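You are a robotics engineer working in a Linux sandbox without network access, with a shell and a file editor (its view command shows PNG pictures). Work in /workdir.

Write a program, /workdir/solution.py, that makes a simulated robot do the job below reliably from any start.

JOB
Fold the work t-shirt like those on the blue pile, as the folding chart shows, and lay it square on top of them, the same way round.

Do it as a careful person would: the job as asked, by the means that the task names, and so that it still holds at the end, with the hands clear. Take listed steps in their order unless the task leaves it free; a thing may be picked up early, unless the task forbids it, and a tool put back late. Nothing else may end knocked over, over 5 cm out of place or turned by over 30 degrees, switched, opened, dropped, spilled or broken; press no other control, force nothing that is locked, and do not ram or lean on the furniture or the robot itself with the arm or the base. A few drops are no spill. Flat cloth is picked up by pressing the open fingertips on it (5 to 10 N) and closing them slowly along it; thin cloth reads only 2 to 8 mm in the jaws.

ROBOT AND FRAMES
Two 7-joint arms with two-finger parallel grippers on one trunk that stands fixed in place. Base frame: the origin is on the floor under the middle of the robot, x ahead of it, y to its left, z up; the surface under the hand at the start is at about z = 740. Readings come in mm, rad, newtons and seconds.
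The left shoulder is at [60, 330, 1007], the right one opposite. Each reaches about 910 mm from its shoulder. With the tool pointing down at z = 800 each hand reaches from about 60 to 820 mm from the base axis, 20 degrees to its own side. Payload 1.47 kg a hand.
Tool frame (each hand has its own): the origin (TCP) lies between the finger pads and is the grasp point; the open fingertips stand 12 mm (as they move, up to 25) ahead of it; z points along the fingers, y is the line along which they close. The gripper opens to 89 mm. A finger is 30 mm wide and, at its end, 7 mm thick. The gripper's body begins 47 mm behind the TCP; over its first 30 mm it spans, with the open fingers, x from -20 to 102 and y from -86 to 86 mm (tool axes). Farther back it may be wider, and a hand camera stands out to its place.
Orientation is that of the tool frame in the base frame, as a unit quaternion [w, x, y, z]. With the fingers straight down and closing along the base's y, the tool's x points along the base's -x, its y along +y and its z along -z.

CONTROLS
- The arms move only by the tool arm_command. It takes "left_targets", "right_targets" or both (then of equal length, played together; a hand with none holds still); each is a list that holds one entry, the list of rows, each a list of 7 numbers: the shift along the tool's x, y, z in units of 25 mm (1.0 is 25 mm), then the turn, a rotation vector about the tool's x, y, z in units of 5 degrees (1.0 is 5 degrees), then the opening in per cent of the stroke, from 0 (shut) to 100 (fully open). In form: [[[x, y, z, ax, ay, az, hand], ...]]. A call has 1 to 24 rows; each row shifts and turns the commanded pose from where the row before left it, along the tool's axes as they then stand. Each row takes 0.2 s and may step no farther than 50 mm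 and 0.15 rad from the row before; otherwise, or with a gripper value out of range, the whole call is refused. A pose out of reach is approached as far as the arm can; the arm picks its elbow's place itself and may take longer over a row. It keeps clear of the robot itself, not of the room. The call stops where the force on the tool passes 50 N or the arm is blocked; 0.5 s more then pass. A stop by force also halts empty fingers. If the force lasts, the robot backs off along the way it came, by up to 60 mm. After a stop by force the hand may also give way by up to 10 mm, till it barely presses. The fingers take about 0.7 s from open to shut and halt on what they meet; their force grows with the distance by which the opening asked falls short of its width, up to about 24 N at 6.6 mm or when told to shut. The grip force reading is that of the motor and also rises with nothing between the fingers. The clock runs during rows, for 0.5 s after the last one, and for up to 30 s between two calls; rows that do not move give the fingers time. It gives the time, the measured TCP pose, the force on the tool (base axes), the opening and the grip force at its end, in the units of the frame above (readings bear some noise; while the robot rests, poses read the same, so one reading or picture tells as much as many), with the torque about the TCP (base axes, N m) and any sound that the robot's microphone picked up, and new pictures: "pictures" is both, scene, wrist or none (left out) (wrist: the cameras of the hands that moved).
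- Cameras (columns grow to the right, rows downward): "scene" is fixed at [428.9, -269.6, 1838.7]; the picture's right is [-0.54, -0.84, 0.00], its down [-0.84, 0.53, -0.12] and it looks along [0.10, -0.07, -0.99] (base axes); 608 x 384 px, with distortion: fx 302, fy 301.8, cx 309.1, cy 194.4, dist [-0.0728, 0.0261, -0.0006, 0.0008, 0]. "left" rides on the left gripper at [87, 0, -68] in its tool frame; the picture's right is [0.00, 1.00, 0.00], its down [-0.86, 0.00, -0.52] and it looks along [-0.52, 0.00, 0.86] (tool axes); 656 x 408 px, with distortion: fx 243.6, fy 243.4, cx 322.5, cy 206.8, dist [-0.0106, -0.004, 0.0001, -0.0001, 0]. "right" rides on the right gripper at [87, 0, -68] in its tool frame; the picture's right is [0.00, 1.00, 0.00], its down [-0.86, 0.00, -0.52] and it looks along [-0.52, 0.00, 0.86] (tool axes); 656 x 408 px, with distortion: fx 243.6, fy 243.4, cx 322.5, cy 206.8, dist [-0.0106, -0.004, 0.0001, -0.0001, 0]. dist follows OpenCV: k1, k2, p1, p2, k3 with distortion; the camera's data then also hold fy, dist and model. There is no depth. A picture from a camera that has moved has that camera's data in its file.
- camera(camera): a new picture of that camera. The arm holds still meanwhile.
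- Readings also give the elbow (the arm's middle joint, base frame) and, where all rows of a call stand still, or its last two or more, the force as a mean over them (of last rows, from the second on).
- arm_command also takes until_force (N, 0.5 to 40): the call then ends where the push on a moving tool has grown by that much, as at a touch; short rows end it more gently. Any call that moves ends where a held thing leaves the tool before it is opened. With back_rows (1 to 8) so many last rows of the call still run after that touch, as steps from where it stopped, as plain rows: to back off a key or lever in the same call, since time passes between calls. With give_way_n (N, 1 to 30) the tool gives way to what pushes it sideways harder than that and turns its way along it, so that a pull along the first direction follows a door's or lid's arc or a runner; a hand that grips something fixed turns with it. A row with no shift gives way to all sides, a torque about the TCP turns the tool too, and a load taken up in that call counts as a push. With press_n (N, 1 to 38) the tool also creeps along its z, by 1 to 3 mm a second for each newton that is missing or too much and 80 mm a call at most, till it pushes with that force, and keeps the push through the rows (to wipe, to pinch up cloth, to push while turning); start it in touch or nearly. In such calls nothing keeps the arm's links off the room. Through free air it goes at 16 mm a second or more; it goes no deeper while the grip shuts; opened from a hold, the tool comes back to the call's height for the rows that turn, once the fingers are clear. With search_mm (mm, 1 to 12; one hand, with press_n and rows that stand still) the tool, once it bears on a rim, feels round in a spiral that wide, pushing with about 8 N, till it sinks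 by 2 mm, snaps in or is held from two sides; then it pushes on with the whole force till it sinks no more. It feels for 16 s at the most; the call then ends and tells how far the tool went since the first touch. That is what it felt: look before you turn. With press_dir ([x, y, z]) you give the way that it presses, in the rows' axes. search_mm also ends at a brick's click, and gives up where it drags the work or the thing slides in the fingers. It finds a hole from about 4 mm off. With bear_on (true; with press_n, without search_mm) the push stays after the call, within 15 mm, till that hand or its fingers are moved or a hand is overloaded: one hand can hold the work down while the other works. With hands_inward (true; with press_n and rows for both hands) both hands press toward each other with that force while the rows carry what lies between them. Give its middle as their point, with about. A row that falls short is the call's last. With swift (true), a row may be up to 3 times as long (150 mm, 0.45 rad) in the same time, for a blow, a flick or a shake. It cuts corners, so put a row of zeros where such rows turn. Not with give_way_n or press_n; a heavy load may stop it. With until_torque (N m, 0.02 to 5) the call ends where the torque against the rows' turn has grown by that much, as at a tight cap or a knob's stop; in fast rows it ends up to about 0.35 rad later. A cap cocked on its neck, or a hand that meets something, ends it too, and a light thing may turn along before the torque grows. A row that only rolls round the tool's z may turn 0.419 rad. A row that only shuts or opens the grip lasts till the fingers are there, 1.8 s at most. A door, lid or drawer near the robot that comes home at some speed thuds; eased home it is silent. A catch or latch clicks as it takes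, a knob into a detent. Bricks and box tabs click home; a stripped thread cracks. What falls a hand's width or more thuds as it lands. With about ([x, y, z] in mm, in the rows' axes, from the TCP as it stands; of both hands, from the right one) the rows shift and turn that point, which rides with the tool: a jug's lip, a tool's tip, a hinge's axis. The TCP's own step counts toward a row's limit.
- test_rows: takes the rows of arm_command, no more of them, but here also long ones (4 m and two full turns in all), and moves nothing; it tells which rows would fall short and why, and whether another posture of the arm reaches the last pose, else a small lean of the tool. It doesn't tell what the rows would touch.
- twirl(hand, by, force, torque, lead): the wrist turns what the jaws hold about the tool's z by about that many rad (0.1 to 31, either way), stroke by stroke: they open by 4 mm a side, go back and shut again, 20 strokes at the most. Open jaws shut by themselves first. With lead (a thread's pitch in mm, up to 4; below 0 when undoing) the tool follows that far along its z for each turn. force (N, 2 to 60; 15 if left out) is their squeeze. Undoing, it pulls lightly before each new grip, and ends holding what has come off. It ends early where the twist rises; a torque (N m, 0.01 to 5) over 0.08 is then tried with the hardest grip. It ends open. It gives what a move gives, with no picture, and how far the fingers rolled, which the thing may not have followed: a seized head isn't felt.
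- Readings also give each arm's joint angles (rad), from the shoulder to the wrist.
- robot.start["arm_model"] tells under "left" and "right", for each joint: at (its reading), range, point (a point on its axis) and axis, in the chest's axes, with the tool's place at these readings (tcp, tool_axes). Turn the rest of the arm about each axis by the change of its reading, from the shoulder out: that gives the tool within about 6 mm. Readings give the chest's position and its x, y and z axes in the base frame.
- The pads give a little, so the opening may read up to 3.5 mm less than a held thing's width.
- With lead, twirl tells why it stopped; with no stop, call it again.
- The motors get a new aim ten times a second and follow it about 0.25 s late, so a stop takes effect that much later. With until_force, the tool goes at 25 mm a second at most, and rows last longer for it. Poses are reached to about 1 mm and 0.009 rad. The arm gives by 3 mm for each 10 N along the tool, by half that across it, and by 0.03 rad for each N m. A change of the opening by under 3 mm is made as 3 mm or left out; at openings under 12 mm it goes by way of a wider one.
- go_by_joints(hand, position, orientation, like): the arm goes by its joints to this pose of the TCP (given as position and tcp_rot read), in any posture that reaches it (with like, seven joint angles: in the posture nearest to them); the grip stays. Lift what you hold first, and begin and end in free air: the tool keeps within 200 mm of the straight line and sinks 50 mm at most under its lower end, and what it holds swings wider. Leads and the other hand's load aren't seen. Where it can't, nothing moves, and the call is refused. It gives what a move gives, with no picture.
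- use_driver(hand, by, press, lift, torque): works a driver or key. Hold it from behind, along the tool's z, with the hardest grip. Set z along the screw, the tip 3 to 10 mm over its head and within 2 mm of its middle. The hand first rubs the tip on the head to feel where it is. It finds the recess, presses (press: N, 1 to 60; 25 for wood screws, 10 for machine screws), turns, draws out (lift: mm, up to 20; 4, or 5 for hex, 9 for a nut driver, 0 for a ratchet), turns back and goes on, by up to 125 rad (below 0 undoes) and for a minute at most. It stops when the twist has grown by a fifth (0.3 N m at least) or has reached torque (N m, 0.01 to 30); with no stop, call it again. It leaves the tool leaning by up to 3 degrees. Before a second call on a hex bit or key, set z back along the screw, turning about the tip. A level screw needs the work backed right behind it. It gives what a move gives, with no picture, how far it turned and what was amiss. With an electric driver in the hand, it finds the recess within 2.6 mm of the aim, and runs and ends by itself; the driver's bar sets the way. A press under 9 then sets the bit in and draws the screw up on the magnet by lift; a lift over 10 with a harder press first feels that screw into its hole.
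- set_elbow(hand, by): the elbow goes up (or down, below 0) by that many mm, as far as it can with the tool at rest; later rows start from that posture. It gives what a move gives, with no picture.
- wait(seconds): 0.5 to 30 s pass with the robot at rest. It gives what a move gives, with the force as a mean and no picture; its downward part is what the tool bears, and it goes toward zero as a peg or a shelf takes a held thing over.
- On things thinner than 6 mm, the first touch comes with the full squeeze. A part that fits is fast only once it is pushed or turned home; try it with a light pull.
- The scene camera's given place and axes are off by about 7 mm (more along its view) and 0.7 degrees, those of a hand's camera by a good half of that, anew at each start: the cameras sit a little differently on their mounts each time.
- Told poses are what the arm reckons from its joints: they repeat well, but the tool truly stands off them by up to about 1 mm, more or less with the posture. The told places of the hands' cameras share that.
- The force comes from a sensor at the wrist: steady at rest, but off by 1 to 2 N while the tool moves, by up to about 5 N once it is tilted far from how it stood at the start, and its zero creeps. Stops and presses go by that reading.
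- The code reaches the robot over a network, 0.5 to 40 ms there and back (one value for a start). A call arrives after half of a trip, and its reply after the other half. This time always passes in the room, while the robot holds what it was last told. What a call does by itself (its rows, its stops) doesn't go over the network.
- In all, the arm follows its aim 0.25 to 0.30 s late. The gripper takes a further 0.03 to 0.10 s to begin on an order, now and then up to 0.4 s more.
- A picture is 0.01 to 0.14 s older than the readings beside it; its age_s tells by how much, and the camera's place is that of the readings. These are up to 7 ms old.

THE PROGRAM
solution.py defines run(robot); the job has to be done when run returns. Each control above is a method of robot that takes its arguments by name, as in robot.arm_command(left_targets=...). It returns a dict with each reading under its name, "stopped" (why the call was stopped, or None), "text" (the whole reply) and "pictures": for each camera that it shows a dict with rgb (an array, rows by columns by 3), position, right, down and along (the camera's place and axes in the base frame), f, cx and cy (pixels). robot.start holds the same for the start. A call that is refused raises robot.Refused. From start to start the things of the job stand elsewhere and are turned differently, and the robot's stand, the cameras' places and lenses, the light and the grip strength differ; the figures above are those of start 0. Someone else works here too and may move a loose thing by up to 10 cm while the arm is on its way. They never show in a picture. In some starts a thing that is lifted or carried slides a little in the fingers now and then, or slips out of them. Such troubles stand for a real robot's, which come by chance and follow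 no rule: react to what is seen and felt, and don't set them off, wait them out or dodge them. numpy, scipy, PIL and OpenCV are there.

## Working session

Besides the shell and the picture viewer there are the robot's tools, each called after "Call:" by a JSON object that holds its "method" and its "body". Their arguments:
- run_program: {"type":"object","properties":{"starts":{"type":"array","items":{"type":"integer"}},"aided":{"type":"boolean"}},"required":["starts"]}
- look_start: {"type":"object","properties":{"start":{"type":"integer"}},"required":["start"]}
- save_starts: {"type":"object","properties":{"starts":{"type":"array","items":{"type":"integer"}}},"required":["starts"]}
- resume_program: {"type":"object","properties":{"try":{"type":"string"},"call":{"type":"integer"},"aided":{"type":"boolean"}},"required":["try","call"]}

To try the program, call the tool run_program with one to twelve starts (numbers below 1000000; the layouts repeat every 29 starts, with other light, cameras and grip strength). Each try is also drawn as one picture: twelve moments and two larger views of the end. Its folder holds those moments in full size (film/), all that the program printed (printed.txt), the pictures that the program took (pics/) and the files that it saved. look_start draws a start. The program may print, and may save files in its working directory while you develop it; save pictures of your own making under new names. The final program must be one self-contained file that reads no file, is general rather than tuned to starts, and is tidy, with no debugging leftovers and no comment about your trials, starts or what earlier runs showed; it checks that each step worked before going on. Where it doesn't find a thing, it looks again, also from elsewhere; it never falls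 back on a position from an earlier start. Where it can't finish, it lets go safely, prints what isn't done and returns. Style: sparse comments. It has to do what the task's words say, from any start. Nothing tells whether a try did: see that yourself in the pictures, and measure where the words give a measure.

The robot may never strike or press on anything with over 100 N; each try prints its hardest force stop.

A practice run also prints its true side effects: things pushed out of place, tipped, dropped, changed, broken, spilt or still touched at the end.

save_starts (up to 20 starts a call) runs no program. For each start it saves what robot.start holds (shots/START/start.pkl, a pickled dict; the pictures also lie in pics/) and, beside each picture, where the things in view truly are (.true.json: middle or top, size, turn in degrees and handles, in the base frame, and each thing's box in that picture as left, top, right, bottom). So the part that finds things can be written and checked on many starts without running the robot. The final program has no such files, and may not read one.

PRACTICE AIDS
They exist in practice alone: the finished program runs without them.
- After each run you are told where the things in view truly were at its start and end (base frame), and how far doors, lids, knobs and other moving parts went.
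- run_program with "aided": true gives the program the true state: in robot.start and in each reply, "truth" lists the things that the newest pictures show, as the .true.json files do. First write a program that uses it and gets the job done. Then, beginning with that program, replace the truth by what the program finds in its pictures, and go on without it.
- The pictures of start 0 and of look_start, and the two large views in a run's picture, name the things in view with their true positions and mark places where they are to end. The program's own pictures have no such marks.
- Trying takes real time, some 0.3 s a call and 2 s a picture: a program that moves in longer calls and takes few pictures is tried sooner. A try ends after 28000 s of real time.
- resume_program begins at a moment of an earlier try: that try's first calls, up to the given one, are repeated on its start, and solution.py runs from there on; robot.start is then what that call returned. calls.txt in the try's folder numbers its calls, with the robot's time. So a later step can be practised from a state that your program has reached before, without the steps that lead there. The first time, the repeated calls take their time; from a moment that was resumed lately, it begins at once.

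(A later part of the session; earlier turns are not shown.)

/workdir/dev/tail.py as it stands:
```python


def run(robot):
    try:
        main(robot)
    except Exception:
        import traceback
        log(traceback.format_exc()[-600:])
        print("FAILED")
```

View /workdir/v/a.png

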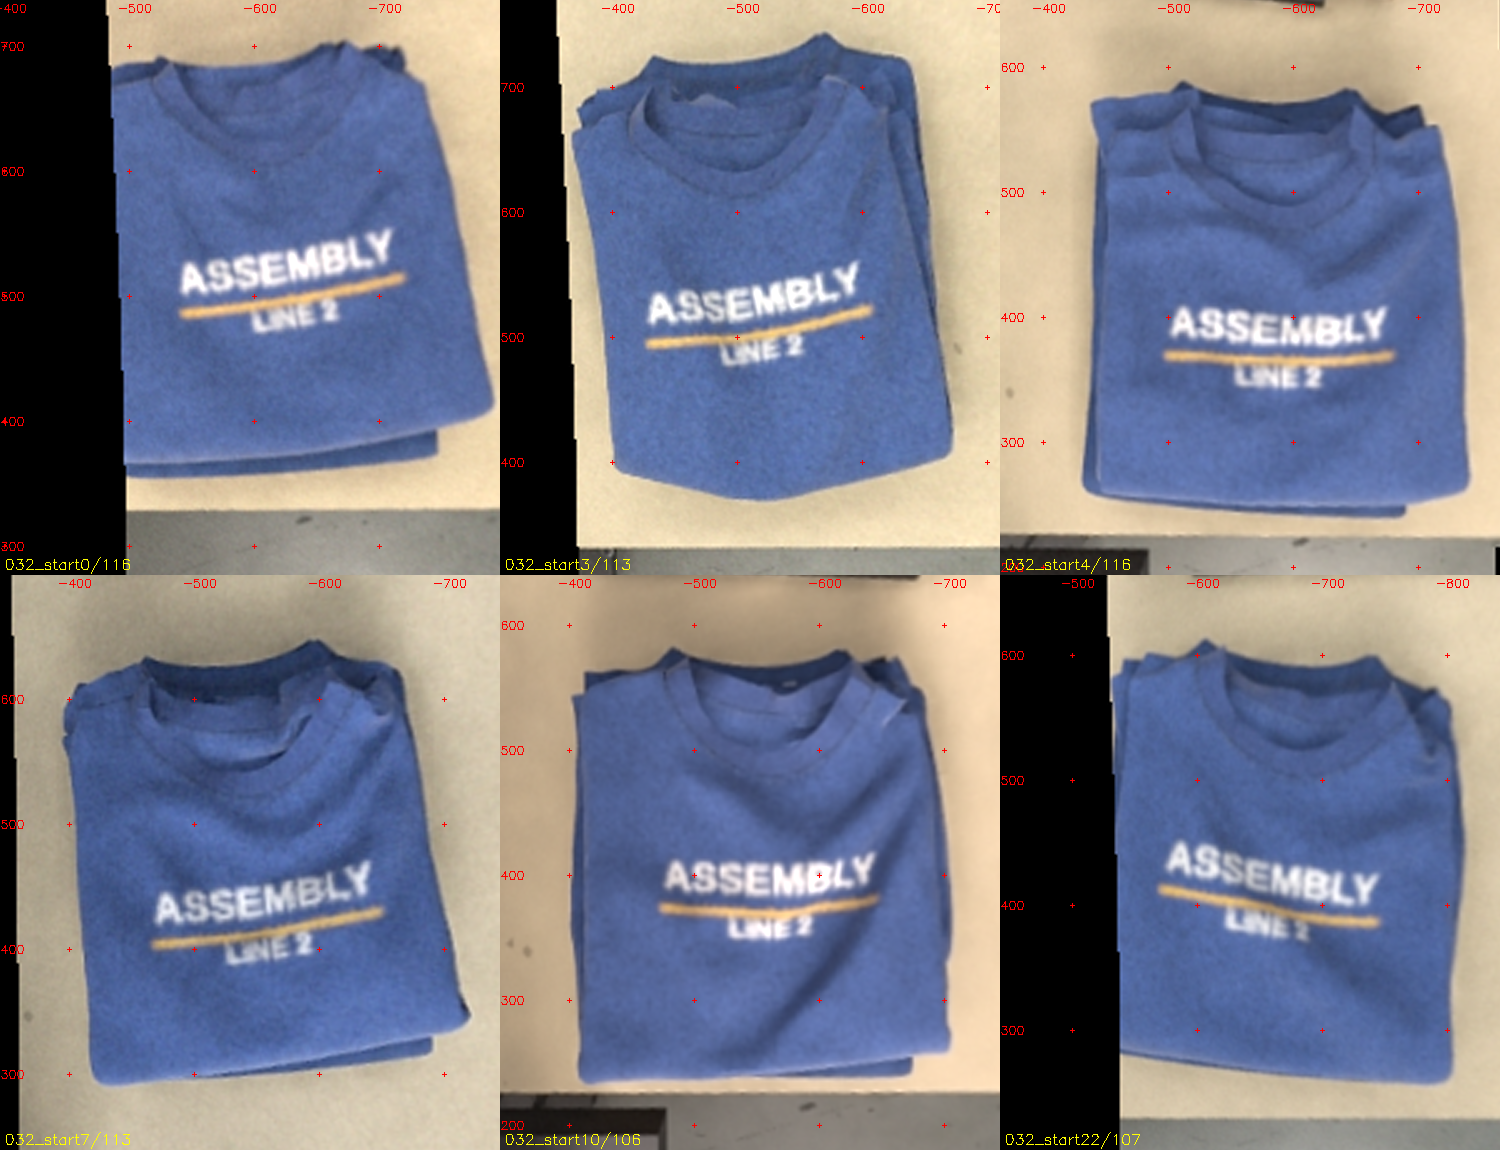

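```bash
cd /workdir/dev; ls; wc -l p*.py x1.py dbg.py tail.py; cat p0_head.py p1_arms.py
```

```text
chain.py
dbg.py
e1.py
e10.py
e2.py
e3.py
e4.py
e5.py
e6.py
e7.py
e8.py
e9.py
fin.py
lg.sh
lib0.py
mk.sh
mo.py
mock.py
off.py
ov.py
p0_head.py
p1_arms.py
p2_eyes.py
p3_find.py
p4_hands.py
pv.py
raw.py
t1.py
t2.py
t3.py
t4.py
t5.py
t6.py
t7.py
tail.py
tl.py
x1.py
x2.py
x3.py
x4.py
   40 p0_head.py
  180 p1_arms.py
  113 p2_eyes.py
  133 p3_find.py
  101 p4_hands.py
   14 pv.py
  238 x1.py
   40 dbg.py
    9 tail.py
  868 total
"""Fold the work t-shirt as the chart shows and lay it on the pile.

Lengths are mm and angles degrees, in the base frame, unless said otherwise.
"""
import math
import re

import cv2
import numpy as np
from scipy import ndimage
from scipy.optimize import least_squares, minimize
from scipy.spatial.transform import Rotation

HANDS = ("left", "right")
SHOULDER = {"left": np.array([60.0, 330.0, 1007.0]), "right": np.array([60.0, -330.0, 1007.0])}
MID_YAW = {"left": 168.0, "right": -168.0}
TABLE = 740.0
OPEN = 89.0


class Trouble(Exception):
    """A step did not work."""


def unit(angle):
    return np.stack([np.cos(np.radians(angle)), np.sin(np.radians(angle))], -1)


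def heading(v):
    return math.degrees(math.atan2(v[1], v[0]))


def wrap(angle, middle=0.0, period=360.0):
    return (angle - middle + period / 2) % period - period / 2 + middle


def length(v):
    return np.linalg.norm(v, axis=-1)


# ---------------------------------------------------------------- arms

def pose(xy, z, yaw, gap, lean=(0.0, 0.0)):
    """Middle of the fingertips, turn about the vertical, jaw gap, and the way the tips lean."""
    return np.array([xy[0], xy[1], z, yaw, gap, lean[0], lean[1]], float)


def changed(p, shift=(0.0, 0.0), z=None, yaw=None, gap=None, lean=None):
    return pose(p[:2] + shift, p[2] if z is None else z, p[3] if yaw is None else yaw,
                p[4] if gap is None else gap, p[5:] if lean is None else lean)


def tip_length(gap):
    return np.interp(gap, [0, 30, 45, 60, 75, OPEN], [24.6, 24.6, 23.6, 21.0, 17.0, 12.5])


def tool_axis(lean):
    size = np.radians(length(lean))[..., None]
    return np.concatenate([np.radians(lean) * np.sinc(size / np.pi), -np.cos(size)], -1)


def reach(hand, poses):
    """The outward way, the lean that the reach demands along it, and how far poses still lie beyond reach."""
    poses = np.atleast_2d(poses)
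    tips, back = poses[:, :3] - SHOULDER[hand], 247.0 + tip_length(poses[:, 4])
    outward = tips[:, :2] / length(tips[:, :2])[:, None]
    extra = np.arange(0.0, 110.0, 0.5)
    axis = tool_axis(poses[:, None, 5:] + extra[:, None] * outward[:, None])
    wrist = tips[:, None] - back[:, None, None] * axis
    along = (wrist * axis).sum(-1)
    stretch = np.hypot(along, length(wrist - along[..., None] * axis) - 76.0)
    allowed = -axis[..., 2] > np.cos(np.radians(np.minimum(42.0 + 0.4 * (poses[:, 2:3] - TABLE), 110.0)))
    stretch[:, 1:][~allowed[:, 1:]] = np.inf
    cramped = np.clip(200.0 - length(wrist[:, 0, :2]), 0.0, 120.0) * (tips[:, 2] < 0)
    lean = extra[np.maximum(stretch, 628.0).argmin(1)] - np.degrees(cramped / back)
    return outward, lean, np.maximum(stretch.min(1) - 630.0, 0.0)


def tool_poses(hand, poses):
    """TCP positions and rotations for poses; the tool leans as far as the reach demands."""
    poses = np.atleast_2d(poses)
    outward, more, beyond = reach(hand, poses)
    lean = poses[:, 5:] + more[:, None] * outward
    reached = poses[:, :3] - np.c_[beyond[:, None] * outward, 0 * beyond]
    tilt = Rotation.from_rotvec(np.c_[lean[:, 1], -lean[:, 0], 0 * more], degrees=True)
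    turn = tilt * Rotation.from_euler("z", poses[:, 3], degrees=True) * Rotation.from_rotvec([0, np.pi, 0])
    return reached - tip_length(poses[:, 4])[:, None] * tool_axis(lean), turn


def standing(hand, p, level):
    """The pose at the height that puts the lowest finger corner at a level."""
    axes = tool_poses(hand, changed(p, z=level))[1][0].as_matrix()
    return changed(p, z=level + 14.0 * abs(axes[2, 0]) + (p[4] / 2 + 7.0) * abs(axes[2, 1]))


def jaw_yaw(hand, closing, camera):
    """Yaw that closes the jaws along one heading, with the camera nearest to another."""
    yaw = wrap(closing + 90.0, camera + 180.0, 180.0)
    return wrap(yaw, MID_YAW[hand])


class Arms:
    """Plays paths of poses as rows and keeps track of where the hands were sent."""

    def __init__(self, robot):
        self.robot, self.reply = robot, robot.start
        self.sent = {h: self.measured(h) for h in HANDS}
        self.at = {h: self.read_pose(h, MID_YAW[h], self.gap(h)) for h in HANDS}

    def measured(self, hand):
        w, x, y, z = self.reply[hand + "_tcp_rot"]
        return np.array(self.reply[hand + "_position"], float), Rotation.from_quat([x, y, z, w])

    def gap(self, hand):
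        return self.reply[hand + "_width"]

    def force(self, hand):
        return np.array(self.reply[hand + "_wrist_force"], float)

    def torque(self, hand):
        return 1000.0 * np.array(self.reply[hand + "_ft_torque"], float)

    def read_pose(self, hand, near_yaw, gap):
        place, turn = self.measured(hand)
        axis = turn.apply([0, 0, 1])
        lean = unit(heading(axis)) * math.degrees(math.acos(np.clip(-axis[2], -1, 1)))
        upright = Rotation.from_rotvec([-lean[1], lean[0], 0], degrees=True) * turn
        tip = place + tip_length(gap) * axis
        return pose(tip, tip[2], wrap(heading(upright.apply([-1, 0, 0])), near_yaw), gap, lean)

    def miss(self, hand):
        return length(self.measured(hand)[0] - tool_poses(hand, self.at[hand])[0][0])

    def sample(self, start, goals, step, least):
        """Poses from start to goals, spaced so that no row is too long for any hand."""
        share = np.linspace(0, 1, 25)
        cost = np.full(24, 1e-6)
        for h, goal in goals.items():
            places, turns = tool_poses(h, start[h] + share[:, None] * (goal - start[h]))
            angles = (turns[:-1].inv() * turns[1:]).magnitude()
            roll_only = abs(goal[3] - start[h][3]) / 24 * math.pi / 180
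            cost = np.maximum(cost, np.maximum(length(np.diff(places, axis=0)) / step,
                                               np.maximum(angles, roll_only) / 0.13))
        total = np.r_[0, np.cumsum(cost)]
        count = max(least, math.ceil(total[-1] - 0.02))
        shares = np.interp(np.linspace(0, total[-1], count + 1)[1:], total, share)
        return [{h: start[h] + s * (goals[h] - start[h]) for h in goals} for s in shares]

    def move(self, *legs, step=46.0, pictures=None, **options):
        """Each leg maps hands to poses, and may hold its own "step" and least number of "rows"."""
        hands = [h for h in HANDS if any(h in leg for leg in legs)]
        here, path = {h: self.at[h] for h in hands}, []
        for leg in legs:
            goals = {h: leg.get(h, here[h]) for h in hands}
            path += self.sample(here, goals, leg.get("step", step), leg.get("rows", 1))
            here = goals
        shortfalls = 0
        while path:
            done = self.send(path[:24], pictures if len(path) <= 24 else None, options)
            if self.reply["stopped"] and "out of reach" not in self.reply["stopped"]:
                if "until_force" in options:
                    return self.reply
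                raise Trouble("a move was stopped: " + self.reply["stopped"])
            shortfalls += done < len(path[:24])
            if shortfalls > 5:
                raise Trouble("an arm cannot get where it should")
            path = path[done + 2 * (done < len(path[:24])):] or path[-1:] * (done < len(path[:24]))
        return self.reply

    def send(self, path, pictures, options):
        """One call; gives how many poses of the path were passed."""
        hands = list(path[0])
        aims = {h: tool_poses(h, [p[h] for p in path]) for h in hands}
        rows, trace, passed = {h: [] for h in hands}, {h: [self.sent[h]] for h in hands}, []
        for k, poses in enumerate(path):
            shift = {h: aims[h][0][k] - trace[h][-1][0] for h in hands}
            turn = {h: (trace[h][-1][1].inv() * aims[h][1][k]).as_rotvec() for h in hands}
            parts = max(1, *(math.ceil(max(length(shift[h]) / 49.5, length(turn[h]) / 0.148)) for h in hands))
            for part in range(min(parts, 24 - len(passed))):
                for h in hands:
                    place, axes = trace[h][-1]
                    rows[h].append([*axes.inv().apply(shift[h] / parts) / 25.0, *np.degrees(turn[h] / parts) / 5.0,
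                                    np.clip(100.0 * poses[h][4] / OPEN, 0.0, 100.0)])
                    trace[h].append((place + shift[h] / parts, axes * Rotation.from_rotvec(turn[h] / parts)))
                passed.append(k + (part == parts - 1))
        targets = {h + "_targets": [np.array(rows[h]).tolist()] for h in hands}
        self.reply = self.robot.arm_command(**targets, **options, **({"pictures": pictures} if pictures else {}))
        short = dict(re.findall(r"(left|right) hand out of reach.*?row (\d+)", self.reply["text"]))
        last = min(map(int, short.values()), default=len(passed))
        for h in hands:
            self.at[h] = path[max(passed[last - 1], 1) - 1][h]
            (place, axes), (aim, aim_axes) = self.measured(h), trace[h][last]
            if h in short:
                self.sent[h] = place, axes
            elif self.reply["stopped"] and not short:
                self.sent[h] = place, axes
                self.at[h] = self.read_pose(h, self.at[h][3], self.at[h][4])
            elif length(self.force(h)) < 2.5:
                self.sent[h] = (aim + place) / 2, aim_axes * Rotation.from_rotvec((aim_axes.inv() * axes).as_rotvec() / 2)
            else:
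                self.sent[h] = aim, aim_axes
        return passed[last - 1]

    def reposture(self, hand, goal):
        """Go to a pose in free air with the elbow straight above the arm."""
        (place,), turn = tool_poses(hand, goal)
        side = -1.0 if hand == "left" else 1.0
        bearing = heading(place - SHOULDER[hand])
        like = [math.radians(side * bearing), -0.1, 0.0, 1.7, 0.0, 1.5,
                math.radians(side * (bearing - goal[3]) - 180.0)]
        x, y, z, w = turn[0].as_quat().tolist()
        try:
            self.reply = self.robot.go_by_joints(hand=hand, position=place.tolist(), orientation=[w, x, y, z], like=like)
        except self.robot.Refused:
            return self.move({hand: goal})
        self.sent[hand] = self.measured(hand)
        self.at[hand] = changed(goal, gap=self.at[hand][4])
        return self.reply
```

```bash
cd /workdir/dev; cat p2_eyes.py p3_find.py
```

```text
# ---------------------------------------------------------------- cameras

CAMERA_PLACE = np.array([86.5, 0.0, -68.4])
CAMERA_AXES = np.array([[0, 1, 0], [-0.8561, 0, -0.5168], [-0.5168, 0, 0.8561]])
CELL = 2.0
ORIGIN = np.array([100.0, -1000.0])
GRID = ORIGIN + CELL * np.stack(np.mgrid[:476, :876], -1).astype(np.float32)


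def pixels(picture, points):
    """Pixel places of points given in a camera's axes."""
    depth = np.maximum(points[..., 2:], 1.0)
    xy = np.clip(points[..., :2] / depth, -2.0, 2.0)
    r2 = (xy * xy).sum(-1, keepdims=True)
    k1, k2 = picture["dist"][:2]
    return xy * (1 + k1 * r2 + k2 * r2 * r2) * [picture["f"], picture["fy"]] + [picture["cx"], picture["cy"]]


def probe(image, uv):
    return ndimage.map_coordinates(image, [uv[..., 1], uv[..., 0]], order=1, mode="nearest")


def in_camera(points, mount):
    """Tool-frame points in the axes of a hand camera that is off its mount by (shift, turn)."""
    return (points - CAMERA_PLACE - mount[:3]) @ CAMERA_AXES.T @ Rotation.from_rotvec(mount[3:]).as_matrix()


def find_mount(picture):
    """How a hand camera sits on its mount, from the outline of the open fingers in its picture."""
    edges = [((12, 45.1, 11.9), (-12, 45.1, 11.9), 10), ((-15.6, 45.1, 8), (-15.6, 45.1, -15), 10),
             ((14.2, 48.1, 11.9), (14.2, 51.1, 11.9), 5), ((15, 52.2, 9), (15, 52.2, -2), 7)]
    points = np.concatenate([np.linspace(a, b, n) * [1, s, 1] for s in (1, -1) for a, b, n in edges])
    ways = np.concatenate([np.tile(np.subtract(b, a) * [1, s, 1], (n, 1)) for s in (1, -1) for a, b, n in edges])

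    def seen(p, mount=np.zeros(6)):
        return pixels(picture, in_camera(p, mount))

    normal = (seen(points + 0.01 * ways) - seen(points))[:, ::-1] * [1, -1]
    inside = seen(np.sign(points) * [0, 46, 0] + [5, 0, 0])
    normal *= (np.sign(((seen(points) - inside) * normal).sum(1)) / length(normal))[:, None]
    light = picture["rgb"].max(2).astype(np.float32)
    soft, sharp = cv2.GaussianBlur(np.log(light + 8), (0, 0), 1.5), cv2.GaussianBlur(light, (0, 0), 0.7)
    shifts = np.mgrid[-14:14.1:1.4, -14:14.1:1.4, -14:14.1:1.4].reshape(3, -1).T
    uv = seen(points - shifts[:, None])
    contrast = np.clip(probe(soft, uv + 2.5 * normal) - probe(soft, uv - 2.5 * normal), -0.3, 0.6).mean(1)
    if contrast.max() < 0.4:
        return None
    mount, span = np.r_[shifts[contrast.argmax()], 0, 0, 0], np.arange(-4, 4.01, 0.25)
    for _ in range(2):
        line = seen(points, mount)[:, None] + span[:, None] * normal[:, None]
        rise = probe(sharp, line + normal[:, None]) - probe(sharp, line - normal[:, None])
        weight = np.clip(rise - 0.6 * rise.max(1, keepdims=True), 0, None)[..., None] + 1e-9
        edge = (weight * line).sum(1) / weight.sum(1)
        mount = least_squares(lambda m: np.r_[((seen(points, m) - edge) * normal).sum(1), m[:3] / 8, m[3:] / 0.005],
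                              mount, loss="soft_l1", f_scale=0.5).x
    return mount


class View:
    """One picture of a hand camera, with the camera's place corrected for its mount."""

    def __init__(self, picture, mount, gap=OPEN):
        self.picture = picture
        told = np.array([picture["right"], picture["down"], picture["along"]])
        self.place = picture["position"] + mount[:3] @ CAMERA_AXES.T @ told
        self.axes = Rotation.from_rotvec(mount[3:]).as_matrix().T @ told
        self.rgb = picture["rgb"].astype(np.float32)
        self.clear = np.full(self.rgb.shape[:2], 255, np.uint8)
        for s in (1, -1):
            tip = tip_length(gap) + 2.5
            finger = np.array([(x, s * (gap / 2 + y), z) for x in (-19, 19) for y, z in ((-2, tip), (12, tip), (-2, -40), (40, -40))])
            cv2.fillConvexPoly(self.clear, cv2.convexHull(pixels(picture, in_camera(finger, mount)).astype(np.int32)), 0)
        self.clear[335:] = 0
        self.clear = cv2.erode(self.clear, np.ones((5, 5), np.uint8), borderValue=0)

    def project(self, xy, z):
        points = np.concatenate([xy, np.broadcast_to(z, xy.shape[:-1])[..., None]], -1)
        return pixels(self.picture, (points - self.place) @ self.axes.T)


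def cells(xy):
    return (np.asarray(xy) - ORIGIN)[..., ::-1] / CELL


class Plan:
    """A top view of the plane at height z, each place taken from the picture that sees it most squarely."""

    def __init__(self, views, z=TABLE + 4):
        self.views = views
        self.rgb = np.zeros(GRID.shape[:2] + (3,), np.float32)
        self.cloth = np.zeros(GRID.shape[:2], bool)
        best = np.zeros(GRID.shape[:2])
        for view in views:
            uv = view.project(GRID, z).astype(np.float32)
            rgb = cv2.remap(view.rgb, uv, None, cv2.INTER_LINEAR)
            clear = cv2.remap(view.clear, uv, None, cv2.INTER_NEAREST) > 0
            worth = clear / np.hypot(length(GRID - view.place[:2]), 0.5 * (view.place[2] - z))
            take = worth > best
            self.rgb[take], self.cloth[take], best[take] = rgb[take], is_blue(rgb, clear)[take], worth[take]
        self.seen = best > 0
        self.cloth = ndimage.binary_opening(self.cloth, iterations=1)


def is_blue(rgb, valid):
    red, green, blue = np.moveaxis(cv2.GaussianBlur(rgb, (0, 0), 0.6), -1, 0)
    tint = (blue - red) / (red + green + blue + 20)
    cloth, table = valid & (tint > 0.08) & (blue > 1.12 * green), valid & (tint < -0.01)
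    if cloth.sum() < 200 or table.sum() < 200:
        return cloth
    limit = 0.6 * np.median(tint[table]) + 0.4 * np.median(tint[cloth])
    return valid & (tint > max(limit, 0.03)) & (blue > 1.04 * green)


# ---------------------------------------------------------------- finding things

# The flat shirt: across from its middle, and down from the collar's points.
TOP_LINE = np.array([(0, 20), (45, 15), (79, 0), (200, 83), (356, 208)], float)
LAID_LINE = np.array([(0, 22), (45, 16), (78, 0), (110, 20), (140, 32), (200, 54)], float)
HALF_BODY = 236.0
BODY_LENGTH = 675.0
PILE_LINE = np.array([(0, 13), (40, 10), (67, 0), (85, 16), (130, 29)], float)
HALF_PILE = 140.0
PILE_LENGTH = 362.0
PILE_TOP = TABLE + 59


class Frame:
    """Garment coordinates: a runs to the left when looking toward the collar, b toward the hem."""

    def __init__(self, origin, angle):
        self.origin, self.angle = np.array(origin, float), angle
        self.up, self.left = unit(angle), unit(angle + 90)

    def at(self, a, b):
        return self.origin + np.multiply.outer(a, self.left) - np.multiply.outer(b, self.up)

    def of(self, xy):
        return np.stack([(xy - self.origin) @ self.left, (self.origin - xy) @ self.up], -1)


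def blobs(plan, least=300e2):
    """Cloth regions of at least that area, largest first."""
    labels, count = ndimage.label(plan.cloth)
    masks = [ndimage.binary_fill_holes(labels == k) for k in 1 + np.flatnonzero(
        np.bincount(labels.ravel(), minlength=count + 1)[1:] * CELL ** 2 > least)]
    return sorted(masks, key=np.sum, reverse=True)


def depth_map(mask):
    """Distance into a region from its outline; negative outside."""
    inside, outside = (cv2.distanceTransform(m.astype(np.uint8), cv2.DIST_L2, 5) for m in (mask, ~mask))
    return CELL * np.where(mask, inside - 0.5, 0.5 - outside)


def outline_along(depth, start, way, span=70.0):
    """Where the region ends, going from start along a unit direction; None if not within span."""
    steps = np.arange(-span, span, 0.5)
    inside = probe(depth, cells(start + steps[:, None] * way)) > 0
    ends = steps[:-1][inside[:-1] & ~inside[1:]]
    return start + way * ends[np.abs(ends).argmin()] if len(ends) else None


def table_edges(plan):
    """The x of the table's near edge and the y of its left edge."""
    red = np.where(plan.seen & ~plan.cloth, np.log(plan.rgb[..., 0] + 10), np.nan)
    xs, ys = GRID[2:-2, 0, 0], GRID[0, 2:-2, 1]
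    ahead = np.nan_to_num(red[4:] - red[:-4])[:, (GRID[0, :, 1] > -600) & (GRID[0, :, 1] < 400)].clip(0, 0.4).mean(1)
    aside = np.nan_to_num(red[:, :-4] - red[:, 4:])[(GRID[:, 0, 0] > 350) & (GRID[:, 0, 0] < 850)].clip(0, 0.4).mean(0)
    return xs[(xs < 420) & (ahead > 0.2)].max(initial=xs[0]) - CELL, ys[(ys > 350) & (aside > 0.2)].min(initial=ys[-1]) + CELL


def top_line(reach, line=TOP_LINE):
    """Points and outward normals along the shirt's top outline, out to a = +-reach."""
    a = np.arange(-reach, reach + 1.0, 10.0)
    b = np.interp(np.abs(a), *line.T)
    normal = np.c_[np.gradient(b, a), -np.ones_like(a)]
    return np.c_[a, b], normal / length(normal)[:, None]


def find_shoulders(mask):
    """The frame that puts collar, shoulders and sleeve tops on the region's outline, and the share that fits."""
    depth = depth_map(mask)
    points, normal = top_line(330)

    def fit(frame, width):
        off = [probe(depth, cells(frame.at(*(points + s * normal).T))) + s for s in (-12, 12)]
        return np.exp(-0.5 * (off[0] ** 2 + off[1] ** 2) / width ** 2).mean()

    rim = GRID[::3, ::3][np.abs(depth[::3, ::3]) < 3]
    options = []
    for angle in range(0, 360, 4):
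        frame = Frame((0, 0), angle)
        origins = rim - frame.at(*TOP_LINE[2])
        off = [probe(depth, cells(origins[:, None] + frame.at(*(points + s * normal)[::2].T))) + s for s in (-12, 12)]
        score = np.exp(-0.5 * (off[0] ** 2 + off[1] ** 2) / 12 ** 2).mean(1)
        options.append((score.max(), *origins[score.argmax()], angle))
    fits = [minimize(lambda v: -fit(Frame(v[:2], v[2]), 7.0), v[1:], method="Nelder-Mead",
                     options={"initial_simplex": v[1:] + np.r_[np.zeros((1, 3)), np.diag([5, 5, 2])], "xatol": 0.1, "fatol": 1e-3})
            for v in np.array(sorted(options, reverse=True)[:8])]
    best = min(fits, key=lambda f: f.fun)
    return Frame(best.x[:2], wrap(best.x[2])), -best.fun


def fit_outline(depth, guess, points, normal, width=8.0):
    """The frame near the guess that puts the points on a region's outline, and the share that fits."""
    def fit(v, width):
        frame = Frame(v[:2], v[2])
        off = [probe(depth, cells(frame.at(*(points + s * normal).T))) + s for s in (-6, 6)]
        return -np.exp(-0.25 * (off[0] ** 2 + off[1] ** 2) / width ** 2).mean()

    v = np.r_[guess.origin, guess.angle]
    for w in (3 * width, width):
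        best = minimize(fit, v, args=(w,), method="Nelder-Mead",
                        options={"initial_simplex": v + np.r_[np.zeros((1, 3)), np.diag([6, 6, 1.5])], "xatol": 0.05, "fatol": 1e-4})
        v = best.x
    return Frame(v[:2], v[2]), -best.fun


def side(a, first, last):
    """Points and outward normals along one side of a garment."""
    b = np.arange(first, last + 1.0, 20.0)
    return np.c_[0 * b + a, b], np.c_[0 * b + np.sign(a), 0 * b]


def joined(*parts):
    return [np.concatenate(p) for p in zip(*parts)]


def across(b, reach, sign):
    """Points and outward normals along a line across a garment."""
    a = np.arange(-reach, reach + 1.0, 20.0)
    return np.c_[a, 0 * a + b], np.c_[0 * a, 0 * a + sign]



def find_pile(views):
    """The frame of the top shirt on the pile, and the share of its outline that fits."""
    outline = joined(top_line(125, PILE_LINE), side(HALF_PILE, 50, 340), side(-HALF_PILE, 50, 340), across(PILE_LENGTH, 120, 1))
    fits = [(None, 0.0)]
    for mask in blobs(Plan(views, PILE_TOP - 20), 700e2):
        middle, _, angle = cv2.minAreaRect(GRID[mask].astype(np.float32))
        depth = depth_map(mask)
        for turn in angle + np.arange(0, 360, 90):
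            fits.append(fit_outline(depth, Frame(middle + unit(turn) * PILE_LENGTH / 2, wrap(turn)), *outline, width=5.0))
    return max(fits, key=lambda f: f[1])
```

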